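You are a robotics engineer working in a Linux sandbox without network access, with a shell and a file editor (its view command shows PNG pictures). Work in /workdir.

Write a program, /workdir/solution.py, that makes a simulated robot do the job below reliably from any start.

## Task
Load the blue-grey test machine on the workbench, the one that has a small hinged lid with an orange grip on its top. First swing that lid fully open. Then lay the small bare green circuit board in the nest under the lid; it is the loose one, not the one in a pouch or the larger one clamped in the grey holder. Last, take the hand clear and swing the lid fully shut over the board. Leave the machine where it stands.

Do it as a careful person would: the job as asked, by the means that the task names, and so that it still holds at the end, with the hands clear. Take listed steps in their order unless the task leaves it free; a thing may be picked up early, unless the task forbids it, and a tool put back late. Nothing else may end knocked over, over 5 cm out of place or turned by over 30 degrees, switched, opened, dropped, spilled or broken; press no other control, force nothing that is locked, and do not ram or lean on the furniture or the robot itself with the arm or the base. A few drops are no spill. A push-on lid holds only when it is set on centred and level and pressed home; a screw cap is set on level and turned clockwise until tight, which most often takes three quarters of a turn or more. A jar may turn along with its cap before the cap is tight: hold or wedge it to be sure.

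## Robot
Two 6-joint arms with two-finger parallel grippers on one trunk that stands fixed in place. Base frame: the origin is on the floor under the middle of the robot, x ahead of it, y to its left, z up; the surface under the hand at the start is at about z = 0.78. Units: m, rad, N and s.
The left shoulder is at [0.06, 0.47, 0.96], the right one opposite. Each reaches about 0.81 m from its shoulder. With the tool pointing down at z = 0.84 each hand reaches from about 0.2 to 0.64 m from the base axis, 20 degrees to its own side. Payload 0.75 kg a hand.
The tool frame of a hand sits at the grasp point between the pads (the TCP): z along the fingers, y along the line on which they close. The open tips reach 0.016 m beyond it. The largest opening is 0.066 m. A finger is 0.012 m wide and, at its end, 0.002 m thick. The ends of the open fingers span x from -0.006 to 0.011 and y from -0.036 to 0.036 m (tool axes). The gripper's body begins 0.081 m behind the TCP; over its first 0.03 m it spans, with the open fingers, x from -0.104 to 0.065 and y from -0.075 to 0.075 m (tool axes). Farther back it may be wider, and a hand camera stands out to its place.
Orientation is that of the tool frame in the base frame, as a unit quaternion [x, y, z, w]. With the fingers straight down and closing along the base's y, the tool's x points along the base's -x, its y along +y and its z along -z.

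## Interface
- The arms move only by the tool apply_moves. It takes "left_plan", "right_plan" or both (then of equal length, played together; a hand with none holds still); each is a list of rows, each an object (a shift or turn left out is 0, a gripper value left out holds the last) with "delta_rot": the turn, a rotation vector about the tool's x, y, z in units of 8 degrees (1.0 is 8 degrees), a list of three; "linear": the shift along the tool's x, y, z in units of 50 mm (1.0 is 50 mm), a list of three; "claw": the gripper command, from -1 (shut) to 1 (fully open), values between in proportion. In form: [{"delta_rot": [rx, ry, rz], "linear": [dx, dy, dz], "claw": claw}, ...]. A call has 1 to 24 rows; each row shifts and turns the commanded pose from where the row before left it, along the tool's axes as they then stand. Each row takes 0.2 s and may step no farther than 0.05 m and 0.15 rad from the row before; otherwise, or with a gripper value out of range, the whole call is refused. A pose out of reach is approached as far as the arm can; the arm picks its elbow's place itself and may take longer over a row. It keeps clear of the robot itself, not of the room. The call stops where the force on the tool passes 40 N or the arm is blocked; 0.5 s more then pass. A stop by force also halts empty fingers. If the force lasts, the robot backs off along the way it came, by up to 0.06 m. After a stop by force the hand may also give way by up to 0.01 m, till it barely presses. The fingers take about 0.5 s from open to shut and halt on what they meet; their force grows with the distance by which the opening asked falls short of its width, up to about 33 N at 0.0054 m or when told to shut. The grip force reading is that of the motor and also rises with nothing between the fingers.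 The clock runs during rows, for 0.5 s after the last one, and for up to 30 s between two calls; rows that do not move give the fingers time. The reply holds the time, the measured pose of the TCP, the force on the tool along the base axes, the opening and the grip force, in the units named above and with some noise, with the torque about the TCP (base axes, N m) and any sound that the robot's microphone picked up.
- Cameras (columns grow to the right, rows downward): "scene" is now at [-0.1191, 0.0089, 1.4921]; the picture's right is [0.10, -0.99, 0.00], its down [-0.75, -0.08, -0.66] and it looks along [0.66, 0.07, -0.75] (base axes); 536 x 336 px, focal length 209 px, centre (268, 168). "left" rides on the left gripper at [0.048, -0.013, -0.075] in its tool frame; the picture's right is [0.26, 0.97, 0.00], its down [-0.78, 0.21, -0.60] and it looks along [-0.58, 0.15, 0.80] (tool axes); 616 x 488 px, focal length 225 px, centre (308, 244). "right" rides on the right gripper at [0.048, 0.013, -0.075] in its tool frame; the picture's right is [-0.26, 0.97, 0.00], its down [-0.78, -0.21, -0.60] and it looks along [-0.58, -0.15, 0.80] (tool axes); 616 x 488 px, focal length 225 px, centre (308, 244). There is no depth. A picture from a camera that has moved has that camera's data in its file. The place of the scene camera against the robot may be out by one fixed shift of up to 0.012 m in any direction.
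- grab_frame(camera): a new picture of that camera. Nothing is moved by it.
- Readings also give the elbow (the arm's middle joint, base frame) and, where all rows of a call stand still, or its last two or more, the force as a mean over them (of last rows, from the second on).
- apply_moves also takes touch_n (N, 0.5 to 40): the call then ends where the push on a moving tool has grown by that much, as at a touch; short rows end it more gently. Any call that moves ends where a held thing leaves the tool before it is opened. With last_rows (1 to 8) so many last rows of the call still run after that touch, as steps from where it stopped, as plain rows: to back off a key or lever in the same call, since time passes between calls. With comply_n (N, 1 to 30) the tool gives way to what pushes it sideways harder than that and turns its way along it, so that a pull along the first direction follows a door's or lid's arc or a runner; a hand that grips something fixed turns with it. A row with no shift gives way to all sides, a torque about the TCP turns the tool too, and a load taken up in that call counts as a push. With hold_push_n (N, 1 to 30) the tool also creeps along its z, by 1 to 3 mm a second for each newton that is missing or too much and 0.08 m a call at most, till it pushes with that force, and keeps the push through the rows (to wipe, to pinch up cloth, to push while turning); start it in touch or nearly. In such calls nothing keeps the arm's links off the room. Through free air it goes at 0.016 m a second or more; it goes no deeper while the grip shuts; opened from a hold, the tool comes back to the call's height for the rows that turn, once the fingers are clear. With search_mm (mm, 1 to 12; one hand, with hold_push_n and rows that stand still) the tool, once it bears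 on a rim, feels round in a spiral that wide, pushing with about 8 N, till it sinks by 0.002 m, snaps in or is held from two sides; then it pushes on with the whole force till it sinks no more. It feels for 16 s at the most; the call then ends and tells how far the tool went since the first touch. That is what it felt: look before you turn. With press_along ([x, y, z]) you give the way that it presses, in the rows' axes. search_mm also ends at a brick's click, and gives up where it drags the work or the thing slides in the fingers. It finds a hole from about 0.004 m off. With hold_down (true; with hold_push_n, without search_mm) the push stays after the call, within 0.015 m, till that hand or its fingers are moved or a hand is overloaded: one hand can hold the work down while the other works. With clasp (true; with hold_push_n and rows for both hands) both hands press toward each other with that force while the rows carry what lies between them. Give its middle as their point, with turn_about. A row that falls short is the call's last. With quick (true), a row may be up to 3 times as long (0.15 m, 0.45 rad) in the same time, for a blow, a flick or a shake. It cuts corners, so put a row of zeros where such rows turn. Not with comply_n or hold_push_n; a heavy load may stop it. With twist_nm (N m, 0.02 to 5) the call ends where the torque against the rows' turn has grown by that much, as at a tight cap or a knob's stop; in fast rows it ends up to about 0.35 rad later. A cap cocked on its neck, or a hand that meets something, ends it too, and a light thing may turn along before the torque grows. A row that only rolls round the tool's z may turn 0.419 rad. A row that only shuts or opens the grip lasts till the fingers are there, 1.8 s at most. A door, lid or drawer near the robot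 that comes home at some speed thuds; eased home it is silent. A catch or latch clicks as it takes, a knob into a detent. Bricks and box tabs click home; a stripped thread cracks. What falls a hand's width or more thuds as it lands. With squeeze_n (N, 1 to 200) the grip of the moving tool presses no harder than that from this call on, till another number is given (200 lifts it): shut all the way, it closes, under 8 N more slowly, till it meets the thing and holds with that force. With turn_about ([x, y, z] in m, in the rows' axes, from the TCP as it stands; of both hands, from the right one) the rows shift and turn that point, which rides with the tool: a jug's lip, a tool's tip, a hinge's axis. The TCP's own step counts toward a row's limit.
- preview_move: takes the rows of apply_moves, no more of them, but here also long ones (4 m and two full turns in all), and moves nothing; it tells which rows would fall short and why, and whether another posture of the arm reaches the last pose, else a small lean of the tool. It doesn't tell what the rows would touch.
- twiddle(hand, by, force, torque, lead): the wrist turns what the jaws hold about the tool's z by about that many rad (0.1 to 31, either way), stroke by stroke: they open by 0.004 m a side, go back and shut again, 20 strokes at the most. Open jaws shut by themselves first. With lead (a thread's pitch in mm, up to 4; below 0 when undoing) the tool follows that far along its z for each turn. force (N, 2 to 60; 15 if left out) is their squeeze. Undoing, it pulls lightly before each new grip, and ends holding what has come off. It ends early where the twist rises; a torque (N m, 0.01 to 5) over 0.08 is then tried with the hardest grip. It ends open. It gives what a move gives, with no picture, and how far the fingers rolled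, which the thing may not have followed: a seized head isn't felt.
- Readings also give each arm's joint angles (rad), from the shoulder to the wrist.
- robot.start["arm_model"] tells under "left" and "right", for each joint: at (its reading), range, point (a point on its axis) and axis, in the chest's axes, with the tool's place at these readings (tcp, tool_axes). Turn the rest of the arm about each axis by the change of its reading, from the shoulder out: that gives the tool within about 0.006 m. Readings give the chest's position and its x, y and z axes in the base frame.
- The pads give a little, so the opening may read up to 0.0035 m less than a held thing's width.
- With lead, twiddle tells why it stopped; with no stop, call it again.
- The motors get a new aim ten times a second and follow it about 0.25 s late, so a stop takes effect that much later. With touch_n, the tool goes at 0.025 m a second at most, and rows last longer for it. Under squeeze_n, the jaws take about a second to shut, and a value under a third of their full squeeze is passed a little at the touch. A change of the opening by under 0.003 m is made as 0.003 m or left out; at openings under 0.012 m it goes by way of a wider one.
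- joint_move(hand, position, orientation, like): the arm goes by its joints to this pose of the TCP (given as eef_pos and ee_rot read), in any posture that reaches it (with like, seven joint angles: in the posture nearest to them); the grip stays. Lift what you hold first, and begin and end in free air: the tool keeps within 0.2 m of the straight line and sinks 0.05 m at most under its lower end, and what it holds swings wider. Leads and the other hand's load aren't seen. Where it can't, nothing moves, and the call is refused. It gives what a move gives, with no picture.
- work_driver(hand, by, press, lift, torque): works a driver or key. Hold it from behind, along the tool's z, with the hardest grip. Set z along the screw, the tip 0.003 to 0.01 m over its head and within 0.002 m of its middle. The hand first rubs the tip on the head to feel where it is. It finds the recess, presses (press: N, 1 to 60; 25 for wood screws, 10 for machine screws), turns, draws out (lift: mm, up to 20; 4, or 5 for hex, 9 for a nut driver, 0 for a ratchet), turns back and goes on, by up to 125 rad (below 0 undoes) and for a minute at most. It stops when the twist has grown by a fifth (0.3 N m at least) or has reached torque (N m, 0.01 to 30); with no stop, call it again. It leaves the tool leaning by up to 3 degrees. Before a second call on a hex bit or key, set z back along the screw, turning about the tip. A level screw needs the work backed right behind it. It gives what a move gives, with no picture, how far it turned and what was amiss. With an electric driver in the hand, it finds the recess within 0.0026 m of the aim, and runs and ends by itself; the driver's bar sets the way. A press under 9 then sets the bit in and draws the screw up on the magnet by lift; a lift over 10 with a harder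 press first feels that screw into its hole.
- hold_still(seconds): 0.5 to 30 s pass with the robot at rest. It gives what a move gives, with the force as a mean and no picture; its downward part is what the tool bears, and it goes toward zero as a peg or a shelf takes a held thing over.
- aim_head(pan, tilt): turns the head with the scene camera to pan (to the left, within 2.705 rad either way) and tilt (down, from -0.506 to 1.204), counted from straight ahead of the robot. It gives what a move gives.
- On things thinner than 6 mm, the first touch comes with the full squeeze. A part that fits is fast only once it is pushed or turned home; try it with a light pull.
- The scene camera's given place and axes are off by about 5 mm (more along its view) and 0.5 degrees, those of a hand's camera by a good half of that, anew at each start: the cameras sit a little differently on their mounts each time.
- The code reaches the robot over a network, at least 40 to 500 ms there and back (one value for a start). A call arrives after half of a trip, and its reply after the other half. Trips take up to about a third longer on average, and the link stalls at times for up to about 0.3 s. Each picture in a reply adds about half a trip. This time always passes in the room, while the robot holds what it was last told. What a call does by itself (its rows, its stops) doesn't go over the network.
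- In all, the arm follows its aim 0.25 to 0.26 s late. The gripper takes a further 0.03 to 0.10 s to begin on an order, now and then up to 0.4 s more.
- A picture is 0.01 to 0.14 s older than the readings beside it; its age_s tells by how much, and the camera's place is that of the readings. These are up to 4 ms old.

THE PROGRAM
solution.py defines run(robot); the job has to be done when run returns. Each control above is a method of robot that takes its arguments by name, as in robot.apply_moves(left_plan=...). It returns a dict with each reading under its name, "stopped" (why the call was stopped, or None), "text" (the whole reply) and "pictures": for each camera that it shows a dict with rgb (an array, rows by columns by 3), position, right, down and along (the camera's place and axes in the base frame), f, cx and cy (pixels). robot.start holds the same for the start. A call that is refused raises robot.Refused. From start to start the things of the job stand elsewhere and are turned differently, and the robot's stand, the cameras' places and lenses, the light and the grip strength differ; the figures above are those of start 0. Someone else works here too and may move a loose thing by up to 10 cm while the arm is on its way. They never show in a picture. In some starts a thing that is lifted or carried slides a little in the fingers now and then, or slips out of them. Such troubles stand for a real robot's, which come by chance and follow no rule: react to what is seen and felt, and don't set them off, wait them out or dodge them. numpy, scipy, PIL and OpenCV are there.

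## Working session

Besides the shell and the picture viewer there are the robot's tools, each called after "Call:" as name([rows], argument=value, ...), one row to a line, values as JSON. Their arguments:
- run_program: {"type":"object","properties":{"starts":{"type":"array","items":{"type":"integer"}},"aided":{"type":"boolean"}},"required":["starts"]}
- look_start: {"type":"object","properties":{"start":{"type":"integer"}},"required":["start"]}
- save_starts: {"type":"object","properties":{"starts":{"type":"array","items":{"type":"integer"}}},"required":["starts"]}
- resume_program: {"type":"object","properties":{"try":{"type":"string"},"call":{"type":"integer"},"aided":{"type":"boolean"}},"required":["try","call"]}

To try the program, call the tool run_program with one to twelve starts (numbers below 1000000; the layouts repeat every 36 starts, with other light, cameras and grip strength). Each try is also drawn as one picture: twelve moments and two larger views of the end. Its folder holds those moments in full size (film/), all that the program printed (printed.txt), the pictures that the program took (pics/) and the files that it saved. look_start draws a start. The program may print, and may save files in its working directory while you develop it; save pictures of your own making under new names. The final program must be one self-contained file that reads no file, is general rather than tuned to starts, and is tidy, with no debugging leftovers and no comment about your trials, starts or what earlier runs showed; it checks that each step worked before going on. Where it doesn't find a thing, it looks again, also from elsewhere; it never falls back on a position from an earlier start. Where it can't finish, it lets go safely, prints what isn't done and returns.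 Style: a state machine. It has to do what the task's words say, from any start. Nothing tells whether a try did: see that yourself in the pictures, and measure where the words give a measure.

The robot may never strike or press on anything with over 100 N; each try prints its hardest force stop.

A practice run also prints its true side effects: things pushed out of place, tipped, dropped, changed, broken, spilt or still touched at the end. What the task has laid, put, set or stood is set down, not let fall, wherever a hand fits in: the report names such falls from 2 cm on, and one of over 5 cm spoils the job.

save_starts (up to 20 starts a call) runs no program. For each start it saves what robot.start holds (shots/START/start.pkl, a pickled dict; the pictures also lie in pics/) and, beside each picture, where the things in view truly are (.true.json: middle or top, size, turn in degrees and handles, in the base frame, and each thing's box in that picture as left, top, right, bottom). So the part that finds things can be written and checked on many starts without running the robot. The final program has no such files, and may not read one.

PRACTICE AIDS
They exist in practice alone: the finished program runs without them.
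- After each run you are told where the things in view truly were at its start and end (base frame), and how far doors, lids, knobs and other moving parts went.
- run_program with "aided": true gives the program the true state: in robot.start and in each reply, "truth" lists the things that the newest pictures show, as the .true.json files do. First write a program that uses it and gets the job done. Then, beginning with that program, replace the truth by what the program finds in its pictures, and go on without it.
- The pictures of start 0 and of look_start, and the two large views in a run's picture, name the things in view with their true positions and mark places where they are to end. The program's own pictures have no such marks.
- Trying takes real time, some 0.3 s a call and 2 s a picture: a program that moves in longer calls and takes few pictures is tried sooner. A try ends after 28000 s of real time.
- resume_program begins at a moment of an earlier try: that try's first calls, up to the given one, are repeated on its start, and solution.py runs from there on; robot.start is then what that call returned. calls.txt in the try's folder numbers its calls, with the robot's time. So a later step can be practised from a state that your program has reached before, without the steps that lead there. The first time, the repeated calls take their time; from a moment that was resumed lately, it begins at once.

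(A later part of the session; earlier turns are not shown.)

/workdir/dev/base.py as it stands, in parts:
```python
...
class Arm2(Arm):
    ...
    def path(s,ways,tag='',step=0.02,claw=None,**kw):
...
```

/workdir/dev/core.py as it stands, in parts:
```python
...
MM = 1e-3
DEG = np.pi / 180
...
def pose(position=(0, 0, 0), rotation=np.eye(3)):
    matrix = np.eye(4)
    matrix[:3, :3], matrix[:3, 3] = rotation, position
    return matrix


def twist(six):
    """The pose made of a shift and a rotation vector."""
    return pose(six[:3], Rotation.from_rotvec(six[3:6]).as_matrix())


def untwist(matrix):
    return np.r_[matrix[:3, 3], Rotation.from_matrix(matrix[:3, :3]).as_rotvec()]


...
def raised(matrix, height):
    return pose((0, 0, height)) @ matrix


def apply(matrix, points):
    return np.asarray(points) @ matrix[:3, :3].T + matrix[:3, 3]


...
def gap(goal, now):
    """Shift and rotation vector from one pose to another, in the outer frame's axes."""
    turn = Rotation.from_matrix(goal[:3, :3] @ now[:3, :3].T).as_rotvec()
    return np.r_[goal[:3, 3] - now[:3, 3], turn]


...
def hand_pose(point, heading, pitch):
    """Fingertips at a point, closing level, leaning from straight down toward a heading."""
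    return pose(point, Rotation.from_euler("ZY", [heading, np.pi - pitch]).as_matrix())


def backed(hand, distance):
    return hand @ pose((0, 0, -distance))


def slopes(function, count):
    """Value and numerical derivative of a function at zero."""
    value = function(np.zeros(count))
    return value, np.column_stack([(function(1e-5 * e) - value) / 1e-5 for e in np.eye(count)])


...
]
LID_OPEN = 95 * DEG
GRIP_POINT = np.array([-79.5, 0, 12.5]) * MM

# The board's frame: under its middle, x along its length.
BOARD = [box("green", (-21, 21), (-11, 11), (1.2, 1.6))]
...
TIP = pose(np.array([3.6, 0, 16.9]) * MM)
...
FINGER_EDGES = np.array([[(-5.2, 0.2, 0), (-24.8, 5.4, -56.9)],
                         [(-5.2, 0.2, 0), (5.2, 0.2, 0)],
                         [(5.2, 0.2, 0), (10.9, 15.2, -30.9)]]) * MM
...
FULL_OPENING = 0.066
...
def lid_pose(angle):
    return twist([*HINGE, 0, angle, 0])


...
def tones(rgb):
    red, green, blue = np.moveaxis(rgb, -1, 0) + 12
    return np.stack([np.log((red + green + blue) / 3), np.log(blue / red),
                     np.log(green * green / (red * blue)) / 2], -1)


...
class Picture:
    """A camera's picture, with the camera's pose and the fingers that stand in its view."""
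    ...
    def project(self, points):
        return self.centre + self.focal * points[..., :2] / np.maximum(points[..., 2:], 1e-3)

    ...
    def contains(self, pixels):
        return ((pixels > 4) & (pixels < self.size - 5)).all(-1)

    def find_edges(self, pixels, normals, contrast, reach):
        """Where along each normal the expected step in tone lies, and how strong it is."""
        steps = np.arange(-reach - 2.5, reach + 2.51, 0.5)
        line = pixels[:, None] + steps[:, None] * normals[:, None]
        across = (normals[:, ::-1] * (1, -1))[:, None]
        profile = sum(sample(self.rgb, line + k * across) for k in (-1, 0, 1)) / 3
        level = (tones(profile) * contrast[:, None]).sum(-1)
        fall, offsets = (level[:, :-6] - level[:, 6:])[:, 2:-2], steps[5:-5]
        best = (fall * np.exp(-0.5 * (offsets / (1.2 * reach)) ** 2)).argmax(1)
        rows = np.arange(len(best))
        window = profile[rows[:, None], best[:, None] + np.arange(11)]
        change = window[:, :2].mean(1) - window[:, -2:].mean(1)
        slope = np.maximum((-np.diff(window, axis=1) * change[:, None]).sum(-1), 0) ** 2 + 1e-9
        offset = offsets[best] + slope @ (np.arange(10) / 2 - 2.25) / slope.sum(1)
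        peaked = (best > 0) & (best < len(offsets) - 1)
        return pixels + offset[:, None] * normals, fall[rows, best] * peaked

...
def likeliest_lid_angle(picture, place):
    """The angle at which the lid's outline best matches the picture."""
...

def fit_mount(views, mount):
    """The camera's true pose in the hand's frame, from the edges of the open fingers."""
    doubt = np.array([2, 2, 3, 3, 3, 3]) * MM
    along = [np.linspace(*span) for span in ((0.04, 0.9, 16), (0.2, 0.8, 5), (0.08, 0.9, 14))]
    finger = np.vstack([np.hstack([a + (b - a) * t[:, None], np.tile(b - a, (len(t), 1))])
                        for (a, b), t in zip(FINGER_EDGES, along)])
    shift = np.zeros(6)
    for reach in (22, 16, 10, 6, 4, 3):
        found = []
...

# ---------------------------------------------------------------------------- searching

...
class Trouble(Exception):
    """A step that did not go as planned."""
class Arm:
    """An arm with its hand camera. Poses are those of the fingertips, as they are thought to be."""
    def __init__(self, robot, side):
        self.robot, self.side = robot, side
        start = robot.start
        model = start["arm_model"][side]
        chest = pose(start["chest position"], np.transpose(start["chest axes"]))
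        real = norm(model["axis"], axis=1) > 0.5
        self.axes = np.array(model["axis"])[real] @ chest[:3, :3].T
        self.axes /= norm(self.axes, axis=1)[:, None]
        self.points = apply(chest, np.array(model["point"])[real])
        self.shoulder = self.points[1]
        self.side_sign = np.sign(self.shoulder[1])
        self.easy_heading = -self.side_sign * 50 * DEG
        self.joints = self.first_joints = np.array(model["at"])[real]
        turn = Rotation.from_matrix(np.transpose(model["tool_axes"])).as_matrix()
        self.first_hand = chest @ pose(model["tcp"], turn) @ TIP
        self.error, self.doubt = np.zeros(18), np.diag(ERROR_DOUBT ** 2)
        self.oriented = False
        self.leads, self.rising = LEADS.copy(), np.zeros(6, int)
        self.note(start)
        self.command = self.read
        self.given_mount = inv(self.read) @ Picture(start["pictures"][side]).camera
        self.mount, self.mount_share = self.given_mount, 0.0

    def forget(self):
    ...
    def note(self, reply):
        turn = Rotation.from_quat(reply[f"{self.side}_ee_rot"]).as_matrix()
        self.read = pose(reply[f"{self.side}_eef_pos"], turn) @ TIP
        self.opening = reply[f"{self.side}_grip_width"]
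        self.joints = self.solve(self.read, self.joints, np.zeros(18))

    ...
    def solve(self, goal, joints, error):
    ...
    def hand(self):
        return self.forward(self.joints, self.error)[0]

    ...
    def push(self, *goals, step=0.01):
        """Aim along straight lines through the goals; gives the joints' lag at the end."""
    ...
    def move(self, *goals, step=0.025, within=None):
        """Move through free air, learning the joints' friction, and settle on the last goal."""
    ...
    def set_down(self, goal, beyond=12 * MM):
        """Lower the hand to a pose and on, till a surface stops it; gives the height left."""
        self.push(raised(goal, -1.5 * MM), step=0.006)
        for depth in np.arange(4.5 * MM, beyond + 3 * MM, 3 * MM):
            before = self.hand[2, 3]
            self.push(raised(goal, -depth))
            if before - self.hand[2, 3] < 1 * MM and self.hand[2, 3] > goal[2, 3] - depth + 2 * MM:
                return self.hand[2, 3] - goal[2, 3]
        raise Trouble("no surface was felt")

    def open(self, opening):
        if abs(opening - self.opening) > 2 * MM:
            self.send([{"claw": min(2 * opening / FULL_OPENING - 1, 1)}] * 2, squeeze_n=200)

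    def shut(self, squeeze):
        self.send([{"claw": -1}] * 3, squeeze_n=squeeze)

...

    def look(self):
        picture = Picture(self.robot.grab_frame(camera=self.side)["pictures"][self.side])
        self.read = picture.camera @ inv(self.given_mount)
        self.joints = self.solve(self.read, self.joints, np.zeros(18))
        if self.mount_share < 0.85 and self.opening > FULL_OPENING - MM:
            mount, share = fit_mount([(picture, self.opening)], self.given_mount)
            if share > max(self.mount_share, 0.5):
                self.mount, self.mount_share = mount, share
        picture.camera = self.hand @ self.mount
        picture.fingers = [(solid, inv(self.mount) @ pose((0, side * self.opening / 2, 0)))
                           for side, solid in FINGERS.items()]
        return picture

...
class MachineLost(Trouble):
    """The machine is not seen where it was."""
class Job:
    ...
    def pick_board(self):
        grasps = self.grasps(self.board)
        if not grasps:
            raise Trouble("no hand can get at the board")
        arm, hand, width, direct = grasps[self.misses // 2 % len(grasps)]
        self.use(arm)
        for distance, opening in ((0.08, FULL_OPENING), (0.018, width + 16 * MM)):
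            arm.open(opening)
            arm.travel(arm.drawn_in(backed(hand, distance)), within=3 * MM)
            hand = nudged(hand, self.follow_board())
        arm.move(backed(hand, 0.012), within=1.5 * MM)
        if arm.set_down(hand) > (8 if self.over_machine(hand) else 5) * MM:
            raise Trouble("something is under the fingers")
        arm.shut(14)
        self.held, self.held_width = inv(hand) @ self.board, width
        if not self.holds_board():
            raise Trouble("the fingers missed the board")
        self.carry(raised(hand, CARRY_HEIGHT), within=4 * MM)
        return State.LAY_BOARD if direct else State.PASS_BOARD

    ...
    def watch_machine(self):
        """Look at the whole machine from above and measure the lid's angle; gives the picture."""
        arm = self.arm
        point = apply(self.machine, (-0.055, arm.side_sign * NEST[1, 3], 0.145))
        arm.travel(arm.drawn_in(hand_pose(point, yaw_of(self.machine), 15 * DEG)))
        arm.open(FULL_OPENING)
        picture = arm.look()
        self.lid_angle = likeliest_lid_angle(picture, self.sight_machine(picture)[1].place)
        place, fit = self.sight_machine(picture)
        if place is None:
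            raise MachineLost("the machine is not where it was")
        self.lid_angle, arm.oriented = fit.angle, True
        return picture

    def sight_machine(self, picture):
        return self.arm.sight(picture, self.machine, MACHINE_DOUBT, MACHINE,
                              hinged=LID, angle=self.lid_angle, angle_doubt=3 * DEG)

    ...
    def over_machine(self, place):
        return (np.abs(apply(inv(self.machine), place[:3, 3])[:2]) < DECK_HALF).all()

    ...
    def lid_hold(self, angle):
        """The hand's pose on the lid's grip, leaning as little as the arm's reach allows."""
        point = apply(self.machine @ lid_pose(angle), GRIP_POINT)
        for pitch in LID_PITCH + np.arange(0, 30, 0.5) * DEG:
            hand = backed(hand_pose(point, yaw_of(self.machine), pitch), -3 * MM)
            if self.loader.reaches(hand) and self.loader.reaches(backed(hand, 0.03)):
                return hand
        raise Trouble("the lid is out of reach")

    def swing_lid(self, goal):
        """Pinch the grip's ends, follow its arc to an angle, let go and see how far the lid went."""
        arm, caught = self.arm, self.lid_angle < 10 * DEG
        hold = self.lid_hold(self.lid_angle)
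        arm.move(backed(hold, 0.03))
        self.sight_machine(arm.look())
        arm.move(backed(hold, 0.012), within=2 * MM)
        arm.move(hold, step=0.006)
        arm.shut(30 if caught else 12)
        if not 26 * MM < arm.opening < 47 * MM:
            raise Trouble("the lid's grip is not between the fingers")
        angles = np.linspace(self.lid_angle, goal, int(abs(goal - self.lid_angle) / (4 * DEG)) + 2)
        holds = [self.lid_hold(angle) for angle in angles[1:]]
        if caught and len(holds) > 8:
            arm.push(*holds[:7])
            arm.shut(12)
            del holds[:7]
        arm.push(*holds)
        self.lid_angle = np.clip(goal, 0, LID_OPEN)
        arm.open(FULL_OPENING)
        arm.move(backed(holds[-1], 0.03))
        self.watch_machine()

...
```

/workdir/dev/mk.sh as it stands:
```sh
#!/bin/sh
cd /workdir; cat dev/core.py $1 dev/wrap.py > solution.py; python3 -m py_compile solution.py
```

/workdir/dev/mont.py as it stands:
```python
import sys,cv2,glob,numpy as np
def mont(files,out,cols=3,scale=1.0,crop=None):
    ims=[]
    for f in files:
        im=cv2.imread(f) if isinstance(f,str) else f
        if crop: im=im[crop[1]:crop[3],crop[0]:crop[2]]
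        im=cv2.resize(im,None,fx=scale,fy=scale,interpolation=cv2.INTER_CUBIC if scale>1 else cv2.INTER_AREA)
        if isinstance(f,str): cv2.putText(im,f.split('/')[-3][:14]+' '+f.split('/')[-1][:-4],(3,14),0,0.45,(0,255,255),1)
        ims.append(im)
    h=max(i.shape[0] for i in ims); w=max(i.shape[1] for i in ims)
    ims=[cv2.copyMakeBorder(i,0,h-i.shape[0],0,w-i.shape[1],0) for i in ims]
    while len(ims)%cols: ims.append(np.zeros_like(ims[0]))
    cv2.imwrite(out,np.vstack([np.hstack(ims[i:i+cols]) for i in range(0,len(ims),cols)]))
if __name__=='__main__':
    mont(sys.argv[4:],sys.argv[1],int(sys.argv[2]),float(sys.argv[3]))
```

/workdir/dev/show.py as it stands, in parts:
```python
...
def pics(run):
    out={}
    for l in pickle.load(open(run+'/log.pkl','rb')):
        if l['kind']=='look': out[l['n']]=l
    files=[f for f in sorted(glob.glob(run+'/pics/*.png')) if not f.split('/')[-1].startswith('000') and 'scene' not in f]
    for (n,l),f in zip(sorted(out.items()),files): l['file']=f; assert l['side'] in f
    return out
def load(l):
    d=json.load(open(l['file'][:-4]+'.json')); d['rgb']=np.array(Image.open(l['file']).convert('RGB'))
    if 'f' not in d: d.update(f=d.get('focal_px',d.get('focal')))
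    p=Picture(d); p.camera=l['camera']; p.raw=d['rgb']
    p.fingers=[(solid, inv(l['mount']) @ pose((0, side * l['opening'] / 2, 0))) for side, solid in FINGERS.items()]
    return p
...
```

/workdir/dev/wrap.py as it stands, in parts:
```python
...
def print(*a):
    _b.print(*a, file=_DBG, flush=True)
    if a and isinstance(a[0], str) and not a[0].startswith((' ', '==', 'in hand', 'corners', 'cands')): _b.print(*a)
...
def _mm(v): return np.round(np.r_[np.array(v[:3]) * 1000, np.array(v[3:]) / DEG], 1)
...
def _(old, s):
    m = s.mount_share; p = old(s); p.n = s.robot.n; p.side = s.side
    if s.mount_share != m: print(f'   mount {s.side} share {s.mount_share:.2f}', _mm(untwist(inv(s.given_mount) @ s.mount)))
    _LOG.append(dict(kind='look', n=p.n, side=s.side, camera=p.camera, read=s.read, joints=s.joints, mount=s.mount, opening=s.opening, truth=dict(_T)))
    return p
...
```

```bash
cd /workdir; grep -h "left shut 12\|left shut 30" runs/01[013]*/debug.txt | awk '{print $4,$6}' | tr '\n' ' '; echo; grep -H "mount \|SET DOWN" runs/013*/debug.txt | grep -v "start21.*SET" | cut -c10-; cat > dev/t6.py <<'E'
import sys,pickle,glob,json; sys.path.insert(0,'dev')
from core import *
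from show import pics,load
from mont import mont
np.set_printoptions(precision=1,suppress=True,linewidth=200)
class R: pass
def mm(v): return np.r_[v[...,:3]*1000,v[...,3:]/DEG]
run='runs/'+sys.argv[1]; side=sys.argv[2]; r=R(); r.start=pickle.load(open(f'shots/{run.split("start")[1]}/start.pkl','rb')); arm=Arm(r,side)
ims=[]
for n,l in list(pics(run).items()):
    if l['side']!=side or n>70: continue
    p=load(l); m,sh=fit_mount([(p,l['opening'])],arm.given_mount); print(n,round(l['opening']*1000,1),round(sh,2),mm(untwist(inv(arm.given_mount)@m)))
    if len(ims)<2:
        im=cv2.resize(np.ascontiguousarray(p.raw[...,::-1]),None,fx=3,fy=3,interpolation=cv2.INTER_CUBIC)
        im=(255*(im/255)**0.6).astype(np.uint8)
        for sd in (1,-1):
            for a,b in FINGER_EDGES:
                for t in np.linspace(0,1,12):
                    q=p.project(apply(inv(m),(a+(b-a)*t+(0,l['opening']/2,0))*(1,sd,1))); cv2.circle(im,tuple(((q+0.5)*3-0.5).round().astype(int)),2,(0,0,255),-1)
        ims.append(im[450:1400,300:1750])
mont(ims[:1],'v/a.png',1,1.0)
E
python3 dev/t6.py 013_start21 right
```

```text
30: 29.5 12: 29.8 30: 29.6 12: 29.6 12: 30.0 30: 29.4 12: 29.8 12: 29.8 30: 29.3 12: 29.8 12: 29.8 30: 29.4 12: 29.7 12: 29.7 30: 29.4 12: 29.8 30: 29.5 12: 29.8 12: 29.8 30: 29.2 12: 29.6 12: 42.0 12: 30.0 30: 29.5 12: 29.8 30: 29.5 12: 29.8 12: 41.8 12: 29.8 30: 29.4 12: 29.8 12: 41.3 12: 29.8 30: 29.6 12: 29.8 12: 29.8 
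start0/debug.txt:   mount left share 0.83 [-0.3  3.3  5.2 -0.1  0.1 -0.1]
start0/debug.txt:   mount left share 0.87 [-0.3  3.4  5.2 -0.   0.1 -0. ]
start0/debug.txt:   mount right share 0.93 [-2.   1.1 -2.3  0.  -0.1  0. ]
start0/debug.txt:   SET DOWN at -1.2
start0/debug.txt:   SET DOWN at -1.4
start0/debug.txt:   SET DOWN at -3.0
start0/debug.txt:   SET DOWN at -0.7
start0/debug.txt:   SET DOWN at -1.4
start16/debug.txt:   mount left share 0.84 [ 0.5 -1.2  0.9  0.   0.1 -0.5]
start16/debug.txt:   mount right share 0.99 [-0.3 -0.5 -3.7  0.   0.   0.2]
start16/debug.txt:   SET DOWN at -0.4
start16/debug.txt:   SET DOWN at -0.3
start16/debug.txt:   SET DOWN at -0.9
start16/debug.txt:   SET DOWN at -1.0
start16/debug.txt:   SET DOWN at -0.8
start16/debug.txt:   mount left share 0.97 [ 0.5 -1.2  0.9  0.   0.1 -0.5]
start21/debug.txt:   mount left share 0.89 [-2.5 -1.4 -0.2  0.1  0.  -0. ]
start21/debug.txt:   mount right share 0.89 [-2.1 -0.5  5.  -0.   0.3 -0.6]
start24/debug.txt:   mount left share 0.93 [-0.4 -2.5 -1.9  0.1  0.  -0.1]
start24/debug.txt:   mount right share 0.94 [ 2.7 -3.   1.5  0.   0.   0.3]
start24/debug.txt:   SET DOWN at -1.2
start24/debug.txt:   SET DOWN at -2.5
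start24/debug.txt:   SET DOWN at -1.2
start24/debug.txt:   SET DOWN at -0.5
start31/debug.txt:   mount left share 0.73 [ 1.1 -2.3  5.5  0.1  0.  -0.1]
start31/debug.txt:   mount left share 0.87 [ 1.  -2.3  5.6  0.2  0.1 -0.1]
start31/debug.txt:   mount right share 0.91 [-0.5 -0.5  1.6  0.  -0.1  0.1]
start31/debug.txt:   SET DOWN at -1.1
start31/debug.txt:   SET DOWN at -2.9
start31/debug.txt:   SET DOWN at 0.6
start31/debug.txt:   SET DOWN at -0.6
start5/debug.txt:   mount left share 0.90 [-1.7  1.8  4.1 -0.  -0.1 -0.1]
start5/debug.txt:   mount right share 0.91 [ 1.6  0.3 -0.6  0.  -0.   0.3]
start5/debug.txt:   SET DOWN at -0.6
start5/debug.txt:   SET DOWN at 0.4
start5/debug.txt:   SET DOWN at -1.3
start5/debug.txt:   SET DOWN at -0.6
26 66.0 0.89 [-2.1 -0.5  5.  -0.   0.3 -0.6]
28 66.0 1.0 [ 0.9  1.5 -2.8  0.  -0.1  0.2]
31 66.0 0.94 [ 0.9  1.6 -2.9  0.  -0.1  0.2]
34 38.1 0.77 [ 1.   1.8 -3.6  0.1 -0.1  0.2]
42 65.7 0.99 [ 0.9  1.5 -2.8  0.  -0.1  0.2]
44 65.7 0.9 [ 1.   1.6 -2.9  0.  -0.1  0.2]
47 37.8 0.77 [ 1.   1.9 -3.7  0.1 -0.1  0.2]
55 65.7 0.99 [ 0.9  1.5 -2.7  0.  -0.1  0.2]
57 65.7 1.0 [ 0.9  1.5 -2.7  0.  -0.1  0.2]
60 57.7 0.94 [ 0.9  1.5 -2.7  0.  -0.1  0.2]
69 65.7 0.99 [ 0.9  1.4 -2.6  0.  -0.1  0.2]
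```

View /workdir/v/a.png

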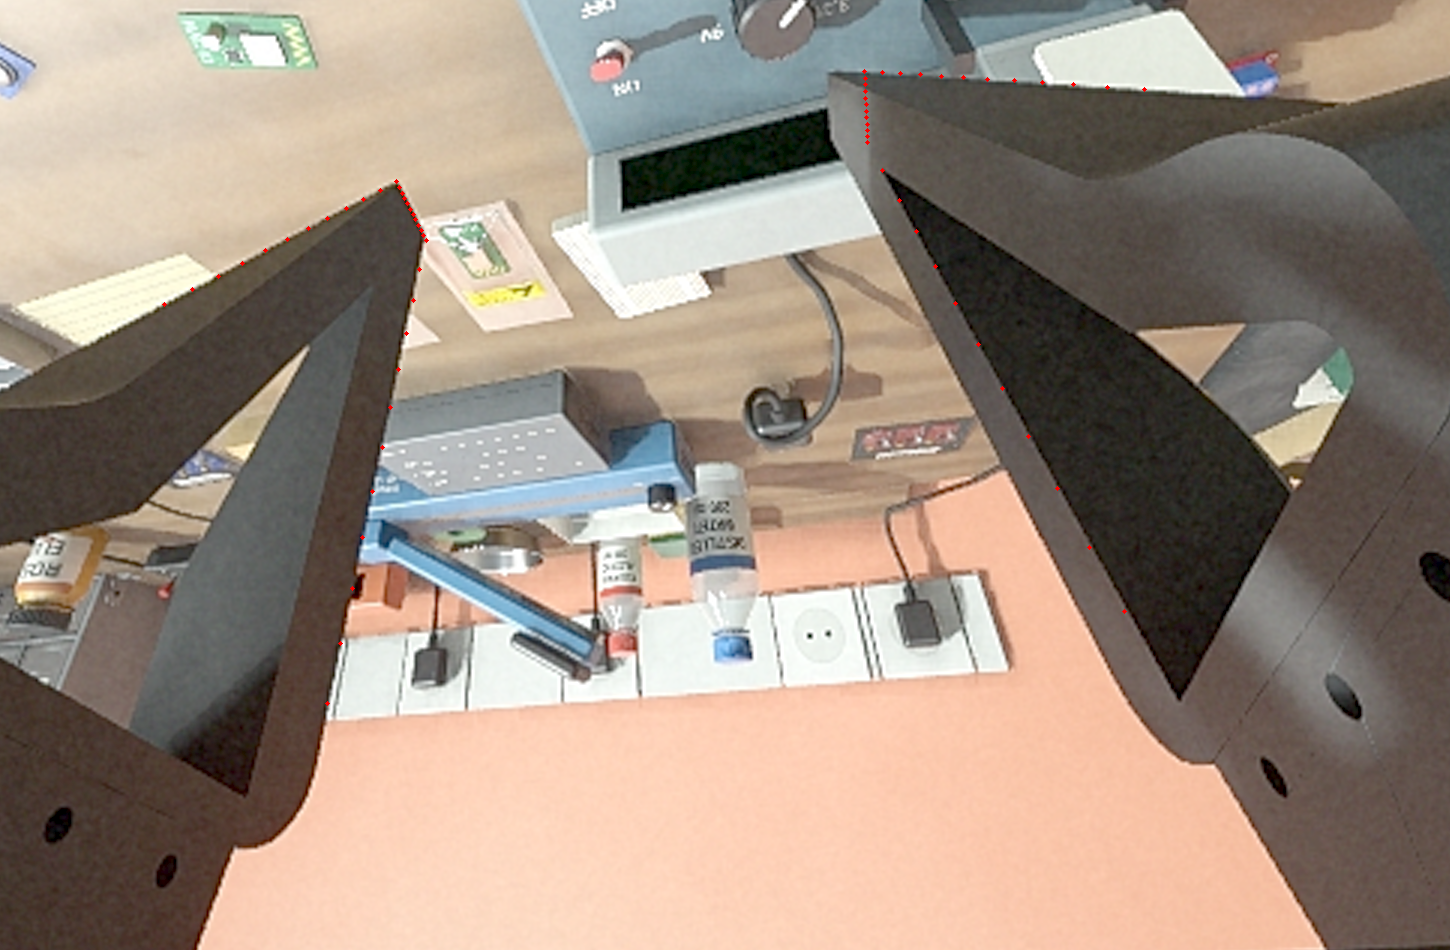

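```bash
cd /workdir; cat > dev/t7.py <<'E'
"""mount fit outliers over all open-finger pictures"""
import sys,pickle,glob,json,copy; sys.path.insert(0,'dev')
from core import *
from show import pics,load
from multiprocessing import Pool
cv2.setNumThreads(1)
np.set_printoptions(precision=1,suppress=True,linewidth=200)
class R: pass
FL=[0,0.3,0.45,0.6]
def job(a):
    run,side=a; r=R(); r.start=pickle.load(open(f'shots/{run.split("start")[1]}/start.pkl','rb')); arm=Arm(r,side)
    P=[Picture(r.start['pictures'][side])]+[load(l) for n,l in pics(run).items() if l['side']==side and l['opening']>0.065][:7]
    out=np.zeros((len(FL),len(P),4))
    for i,fl in enumerate(FL):
        for j,p in enumerate(P):
            q=copy.copy(p); q.rgb=np.hypot(p.rgb,fl*np.median(p.rgb)).astype(np.float32)
            m,sh=fit_mount([(q,0.066)],arm.given_mount); out[i,j]=[*untwist(inv(arm.given_mount)@m)[:3]*1000,sh]
    good=out[out[...,3]>=np.percentile(out[...,3],50)]; ref=np.median(good[:,:3],0)
    return run,side,norm(out[...,:3]-ref,axis=-1),out[...,3]
if __name__=='__main__':
    with Pool() as pool: o=pool.map(job,[(r,s) for r in sorted(glob.glob('runs/01[013]_*')) for s in ('left','right')])
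    for i,fl in enumerate(FL):
        e=np.concatenate([x[2][i] for x in o]); sh=np.concatenate([x[3][i] for x in o])
        print(fl,'n',len(e),'bad',(e>1.5).sum(),'bad shares',np.sort(sh[e>1.5])[-8:].round(2).tolist(),'good share pct',np.percentile(sh[e<=1.5],[5,25,50]).round(2).tolist(),'med err',np.median(e).round(2),
          'start pic: bad',sum(x[2][i][0]>1.5 for x in o),'first look: bad',sum(x[2][i][1]>1.5 for x in o if x[2].shape[1]>1),'of',len(o))
E
export OMP_NUM_THREADS=1 OPENBLAS_NUM_THREADS=1; time python3 dev/t7.py
```

```text
0 n 173 bad 3 bad shares [0.41, 0.59, 0.89] good share pct [0.65, 0.83, 0.89] med err 0.11 start pic: bad 1 first look: bad 1 of 26
0.3 n 173 bad 1 bad shares [0.43] good share pct [0.61, 0.81, 0.87] med err 0.08 start pic: bad 1 first look: bad 0 of 26
0.45 n 173 bad 0 bad shares [] good share pct [0.57, 0.77, 0.84] med err 0.09 start pic: bad 0 first look: bad 0 of 26
0.6 n 173 bad 0 bad shares [] good share pct [0.54, 0.71, 0.8] med err 0.14 start pic: bad 0 first look: bad 0 of 26
real	0m12.268s
user	0m21.954s
sys	0m0.693s
```

```bash
cd /workdir; python3 - <<'E'
p='dev/core.py'; s=open(p).read()
def rep(a,b):
    global s
    assert s.count(a)==1,(s.count(a),a); s=s.replace(a,b)
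rep('''    def find_edges(self, pixels, normals, contrast, reach):
        """Where along each normal the expected step in tone lies, and how strong it is."""''','''    def find_edges(self, pixels, normals, contrast, reach, floor=0.0):
        """Where along each normal the expected step in tone lies, and how strong it is.

        Steps between shades that are darker than the floor count for little.
        """''')
rep("level = (tones(profile) * contrast[:, None]).sum(-1)","level = (tones(np.hypot(profile, floor)) * contrast[:, None]).sum(-1)")
a=s.index('def fit_mount('); b=s.index('# ---------------------------------------------------------------------------- searching')
s=s[:a]+'''def fit_mount(picture, opening, mount):
    """How far the camera sits from its given mount, by the open fingers' edges; None if unclear."""
    doubt = np.array([2, 2, 3, 3, 3, 3]) * 1e-3
    along = [np.linspace(*span) for span in ((0.04, 0.9, 16), (0.2, 0.8, 5), (0.08, 0.9, 14))]
    finger = np.array([(a + (b - a) * t, a + (b - a) * (t + 0.01), (0, 2 * MM, -14 * MM))
                       for (a, b), shares in zip(FINGER_EDGES, along) for t in shares])
    finger += (0, opening / 2, 0)
    points, ahead, inside = np.vstack([finger, finger * (1, -1, 1)]).swapaxes(0, 1)
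    shift = np.zeros(6)

    def seen(places, change=0.0):
        return picture.project(apply(inv(mount @ twist(shift + change)), places))

    for reach in (22, 16, 10, 6, 4, 3):
        pixels = seen(points)
        normals = (seen(ahead) - pixels)[:, ::-1] * (1, -1)
        normals *= (np.sign(((pixels - seen(inside)) * normals).sum(1)) / norm(normals, axis=1))[:, None]
        edges, strength = picture.find_edges(pixels, normals, np.tile((-1, 0, 0), (len(pixels), 1)),
                                             reach, floor=0.45 * np.median(picture.rgb))
        good = (strength > 0.25) & picture.contains(pixels)
        for _ in range(4):
            miss, jacobian = slopes(lambda x: ((seen(points, x) - edges) * normals).sum(1), 6)
            weight = good / (max(0.4, reach / 5) ** 2 + miss ** 2)
            shift -= np.linalg.solve(jacobian.T @ (weight[:, None] * jacobian) + np.diag(doubt ** -2),
                                     jacobian.T @ (weight * miss) + shift / doubt ** 2)
    return shift if np.mean(good & (np.abs(miss) < 0.7)) > 0.5 else None


'''+s[b:]
rep('''        self.given_mount = inv(self.read) @ Picture(start["pictures"][side]).camera
        self.mount, self.mount_share = self.given_mount, 0.0
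''','''        picture = Picture(start["pictures"][side])
        self.mount = self.given_mount = inv(self.read) @ picture.camera
        self.mount_shifts = []
        self.check_mount(picture)
''')
rep('''        if self.mount_share < 0.85 and self.opening > FULL_OPENING - MM:
            mount, share = fit_mount([(picture, self.opening)], self.given_mount)
            if share > max(self.mount_share, 0.5):
                self.mount, self.mount_share = mount, share
''','''        self.check_mount(picture)
''')
rep('''    def look(self):''','''    def check_mount(self, picture):
        """Place the camera on the hand by the median of the first pictures of the open fingers."""
        if len(self.mount_shifts) < 5 and self.opening > FULL_OPENING - MM:
            shift = fit_mount(picture, self.opening, self.given_mount)
            if shift is not None:
                self.mount_shifts.append(shift)
                self.mount = self.given_mount @ twist(np.median(self.mount_shifts, 0))

    def look(self):''')
rep('''        self.push(raised(goal, -1.5 * MM), step=0.006)
        for depth in np.arange(4.5 * MM, beyond + 3 * MM, 3 * MM):
            before = self.hand[2, 3]
            self.push(raised(goal, -depth))
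            if before - self.hand[2, 3] < 1 * MM and self.hand[2, 3] > goal[2, 3] - depth + 2 * MM:
                return self.hand[2, 3] - goal[2, 3]
''','''        for depth in np.arange(1.5 * MM, beyond + 3 * MM, 3 * MM):
            before = self.hand[2, 3]
            self.push(raised(goal, -depth), step=0.006)
            height = self.hand[2, 3] - goal[2, 3]
            if height + depth > (2 if before - self.hand[2, 3] < 1 * MM else 7) * MM:
                return height
''')
rep('''        self.lid_angle = likeliest_lid_angle(picture, self.sight_machine(picture)[1].place)
        place, fit = self.sight_machine(picture)
        if place is None:
            raise MachineLost("the machine is not where it was")
        self.lid_angle, arm.oriented = fit.angle, True
''','''        place, fit = self.sight_machine(picture)
        if arm is self.loader:
            self.lid_angle = likeliest_lid_angle(picture, fit.place)
            place, fit = self.sight_machine(picture)
            self.lid_angle = fit.angle
        if place is None:
            raise MachineLost("the machine is not where it was")
        arm.oriented = True
''')
rep('''"""Look at the whole machine from above and measure the lid's angle; gives the picture."""''','''"""Look at the whole machine, the loader also at the lid's angle; gives the picture."""''')
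rep("if arm.set_down(hand) > (8 if self.over_machine(hand) else 5) * MM:","if arm.set_down(hand) > (5 + self.misses) * MM:")
rep('''        point = apply(self.machine @ lid_pose(angle), GRIP_POINT)
''','''        point = apply(self.machine @ lid_pose(angle), GRIP_POINT + GRIP_SHIFT * angle / LID_OPEN)
''')
rep('''GRIP_POINT = np.array([-79.5, 0, 12.5]) * MM
''','''GRIP_POINT = np.array([-79.5, 0, 12.5]) * MM
GRIP_SHIFT = np.array([0, 0, 2.5]) * MM     # keeps the fingers off the plate when the lid stands open
''')
rep('''        arm.move(backed(hold, 0.012), within=2 * MM)
        arm.move(hold, step=0.006)
        arm.shut(30 if caught else 12)
        if not 26 * MM < arm.opening < 47 * MM:
            raise Trouble("the lid's grip is not between the fingers")
''','''        for outward in (0, 3 * MM):
            hold = pose(outward * (self.machine @ lid_pose(self.lid_angle))[:3, 2]) @ hold
            arm.open(FULL_OPENING)
            arm.move(backed(hold, 0.012), within=3 * MM)
            arm.move(hold, step=0.006)
            arm.shut(30 if caught else 12)
            if arm.opening < GRIP_WIDTH + 4 * MM:
                break
        if abs(arm.opening - GRIP_WIDTH) > 4 * MM:
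            raise Trouble("the lid's grip is not between the fingers")
''')
rep('''LID_OPEN = 95 * DEG
''','''LID_OPEN = 95 * DEG
GRIP_WIDTH = 30 * MM
''')
open(p,'w').write(s)
p='dev/wrap.py'; s=open(p).read()
rep("m = s.mount_share; p = old(s)","m = len(s.mount_shifts); p = old(s)")
rep("if s.mount_share != m: print(f'   mount {s.side} share {s.mount_share:.2f}', _mm(untwist(inv(s.given_mount) @ s.mount)))","if len(s.mount_shifts) != m: print(f'   mount {s.side} {m}', _mm(s.mount_shifts[-1]), 'first', _mm(s.mount_shifts[0]))")
open(p,'w').write(s)
E
cat > dev/e7.py <<'E'

def run(robot):
    arm = Arm(robot, "left")
    def jm():
        tool = arm.command @ inv(TIP)
        r = robot.joint_move(hand="left", position=list(tool[:3, 3]), orientation=list(Rotation.from_matrix(tool[:3, :3]).as_quat()), like=list(robot.last["left_joint angles"]))
        arm.note(r); print('JM', r['time'], _mm(gap(arm.read, arm.command)), r['text'][:300].replace('\n', ' | '))
    a = hand_pose((0.38, 0.1, 0.97), 0, 15 * DEG); b = raised(a, -0.03)
    for g in (a, b, a, b): arm.move(g)
    arm.command = raised(arm.command, -0.012)
    print('offset')
    for g in (a, b): arm.push(g, step=0.025)
    jm()
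    for g in (a, b, a, b): arm.push(g, step=0.025)
    jm()
    for g in (a, b): arm.push(g, step=0.025)
E
dev/mk.sh dev/e7.py
```

```text
(no output)
```

Call:
run_program(starts=[16], aided=true)

```text
start 16: the program ran to its end; ended at 18 s after 14 calls; force stops 0; side effects: none; picture: runs/014_start16/film.png
truly, at the start (base frame, m): tester lid middle [0.399, 0.052, 0.84], turned to -0.0 degrees (shut 0.0, open 95.0); radio module middle [0.342, -0.183, 0.785], turned 179.0 degrees; tester nest top [0.408, 0.052, 0.817], turned -90.0 degrees; tester pressure plate middle [0.408, 0.052, 0.826], slid to -0.0 (shut 0.0, open 0.012); test button middle [0.378, -0.018, 0.816], slid to -0.0 (shut 0.0, open 0.002); module tester middle [0.43, 0.0, 0.818], turned -90.0 degrees; voltage dial middle [0.43, -0.022, 0.823], turned to 0.0 degrees (shut 0.0, open 270.0); relay module middle [0.56, 0.16, 0.789], turned -85.0 degrees; tester power switch middle [0.428, -0.072, 0.828], turned to -0.0 degrees (shut 0.0, open 50.0); flash button middle [0.378, -0.058, 0.816], slid to -0.0 (shut 0.0, open 0.002); relay module middle [0.55, 0.1, 0.789], turned -102.0 degrees; wifi board multipack middle [0.601, 0.319, 0.791], turned -90.0 degrees; clock module middle [0.38, -0.3, 0.785], turned -70.0 degrees; unsealed pouch middle [0.565, -0.18, 0.786], turned -92.0 degrees; motor multipack middle [0.572, 0.444, 0.793], turned -90.0 degrees; unsealed pouch middle [0.565, -0.27, 0.786], turned -87.0 degrees
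truly, at the end (base frame, m): tester lid middle [0.399, 0.052, 0.84], turned to -0.0 degrees (shut 0.0, open 95.0); radio module middle [0.342, -0.183, 0.785], turned 179.0 degrees; tester nest top [0.408, 0.052, 0.817], turned -90.0 degrees; tester pressure plate middle [0.408, 0.052, 0.826], slid to -0.0 (shut 0.0, open 0.012); test button middle [0.378, -0.018, 0.816], slid to -0.0 (shut 0.0, open 0.002); voltage dial middle [0.43, -0.022, 0.823], turned to 0.0 degrees (shut 0.0, open 270.0); module tester middle [0.43, 0.0, 0.818], turned -90.0 degrees; flash button middle [0.378, -0.058, 0.816], slid to -0.0 (shut 0.0, open 0.002); tester power switch middle [0.428, -0.072, 0.828], turned to -0.0 degrees (shut 0.0, open 50.0); relay module middle [0.55, 0.1, 0.789], turned -102.0 degrees; relay module middle [0.56, 0.16, 0.789], turned -85.0 degrees; module tester cord middle [0.632, -0.036, 0.809]; breadboard middle [0.575, -0.103, 0.784], turned -83.0 degrees; wifi board multipack middle [0.601, 0.319, 0.791], turned -90.0 degrees; clock module middle [0.38, -0.3, 0.785], turned -70.0 degrees; unsealed pouch middle [0.565, -0.18, 0.786], turned -92.0 degrees
truly, parts that move: tester lid turns from 0 (shut) to 95 (open) degrees: -0 at the start, -0 to -0 on the way, -0 at the end; tester pressure plate slides from 0 (shut) to 12 (open) mm: -0 at the start, -0 to -0 on the way, -0 at the end; test button slides from 0 (shut) to 2 (open) mm: -0 at the start, -0 to -0 on the way, -0 at the end; voltage dial turns from 0 (shut) to 270 (open) degrees: 0 at the start, 0 to 0 on the way, 0 at the end; tester power switch turns from 0 (shut) to 50 (open) degrees: -0 at the start, -0 to -0 on the way, -0 at the end; flash button slides from 0 (shut) to 2 (open) mm: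 -0 at the start, -0 to -0 on the way, -0 at the end
offset
JM 9.4 [-2.4 -0.9 -1.1  0.3  0.3 -0.4] time: 9.4 | left_eef_pos: [0.3779, 0.1006, 0.9488] | left_ee_rot: [0.003, 0.992, 0.005, 0.126] | left_wrist_force: [1.4, -3.2, 6.9] | left_torque: [0.26, 0.31, 0.12] | left_grip_width: 0.066 | left_gripper_force: 0.0 | left_joint angles: [0.946, 0.382, 0.0, 1.438, -0.225, 1.187, 1.009] | left_elbow: [0.1579, 0.335,
JM 15.5 [-0.5 -0.2 -3.3  0.2  0.5  0.1] time: 15.5 | left_eef_pos: [0.3781, 0.0999, 0.9466] | left_ee_rot: [0.001, 0.992, 0.004, 0.124] | left_wrist_force: [2.5, -2.7, 5.1] | left_torque: [-0.02, 0.14, 0.02] | left_grip_width: 0.066 | left_gripper_force: 0.1 | left_joint angles: [0.944, 0.386, 0.0, 1.438, -0.222, 1.183, 1.012] | left_elbow: [0.1588, 0.33
```

```bash
cd /workdir; cat runs/014_start16/debug.txt | cut -c1-400
```

```text
   [1 t1.8] left -> [380. 100. 970.] miss [-2.   0.  -2.3  0.5  0.5 -0.2] w 66.0 F [-10.7, 15.4, -4.0]
   [2 t3.1] left -> [380. 100. 940.] miss [-0.1 -3.   2.5 -0.4 -0.3 -0.2] w 66.0 F [1.7, -3.7, 7.8]
   [3 t4.4] left -> [380. 100. 970.] miss [-0.5  1.2 -4.3  0.4  0.4 -0.1] w 66.0 F [-2.3, 1.8, -8.8]
   [4 t5.7] left -> [380. 100. 940.] miss [ 0.3 -0.3  0.2  0.2 -0.1  0.1] w 66.0 F [3.7, -2.5, 6.7]
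offset
   [5 t7.1] left -> [380. 100. 970.] miss [-1.8  0.9 10.7  0.2  0.2  0. ] w 66.0 F [-1.0, 0.3, -10.2]
   [6 t8.4] left -> [380. 100. 940.] miss [-1.3  0.1 12.4 -0.2 -0.1  0.1] w 66.0 F [2.2, -2.9, 6.6]
JM 9.4 [-2.4 -0.9 -1.1  0.3  0.3 -0.4] time: 9.4 | left_eef_pos: [0.3779, 0.1006, 0.9488] | left_ee_rot: [0.003, 0.992, 0.005, 0.126] | left_wrist_force: [1.4, -3.2, 6.9] | left_torque: [0.26, 0.31, 0.12] | left_grip_width: 0.066 | left_gripper_force: 0.0 | left_joint angles: [0.946, 0.382, 0.0, 1.438, -0.225, 1.187, 1.009] | left_elbow: [0.1579, 0.335,
   [8 t10.7] left -> [380. 100. 970.] miss [ -1.4   1.2 -11.6   1.    1.1   0.1] w 66.0 F [-1.9, 1.6, -9.9]
   [9 t11.8] left -> [380. 100. 940.] miss [-0.5  0.5 -2.3 -0.1  0.1 -0.2] w 66.0 F [6.9, -9.8, 4.4]
   [10 t13.2] left -> [380. 100. 970.] miss [ -1.7   1.3 -11.2   0.9   1.1   0. ] w 66.0 F [0.5, 2.4, -9.8]
   [11 t14.4] left -> [380. 100. 940.] miss [ -1.1  -0.1 -10.2   0.4   0.7  -0.1] w 66.0 F [3.0, -3.2, 6.5]
JM 15.5 [-0.5 -0.2 -3.3  0.2  0.5  0.1] time: 15.5 | left_eef_pos: [0.3781, 0.0999, 0.9466] | left_ee_rot: [0.001, 0.992, 0.004, 0.124] | left_wrist_force: [2.5, -2.7, 5.1] | left_torque: [-0.02, 0.14, 0.02] | left_grip_width: 0.066 | left_gripper_force: 0.1 | left_joint angles: [0.944, 0.386, 0.0, 1.438, -0.222, 1.183, 1.012] | left_elbow: [0.1588, 0.33
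   [13 t16.8] left -> [380. 100. 970.] miss [-3.   3.4 -9.4  1.1  1.1  0.3] w 66.0 F [-0.8, 1.7, -8.8]
   [14 t18.1] left -> [380. 100. 940.] miss [-2.9  1.7 -8.9  0.3  0.6 -0.4] w 66.0 F [3.0, -3.8, 7.2]
```

```bash
cd /workdir; dev/mk.sh
cat > dev/sum.py <<'E'
"""short digest of runs: sum.py 015"""
import sys,glob,re
for d in sorted(sum((glob.glob(f'runs/{a}_*') for a in sys.argv[1:]),[])):
    t=open(d+'/debug.txt').read(); f=lambda p:' '.join(re.findall(p,t))
    print(d[5:],'|',' '.join(''.join(w[0] for w in x.split('_')) for x in re.findall(r'== (\w+)',t)))
    print('   lid',f(r'LID MEASURED (\S+)'),'| w',f(r'shut \d+: w (\S+)'),'| down',f(r'SET DOWN at (\S+)'))
    ms=[float(x) for x in re.findall(r'machine share (\S+) n \d{3}',t)]
    print('   machine share',min(ms,default=0),'board',f(r'board share (\S+)'),'| nest',re.findall(r'in_nest True (.*)',t),'| hand',re.findall(r'last fit (.*)',t)[-1:])
E
```

```text
(no output)
```

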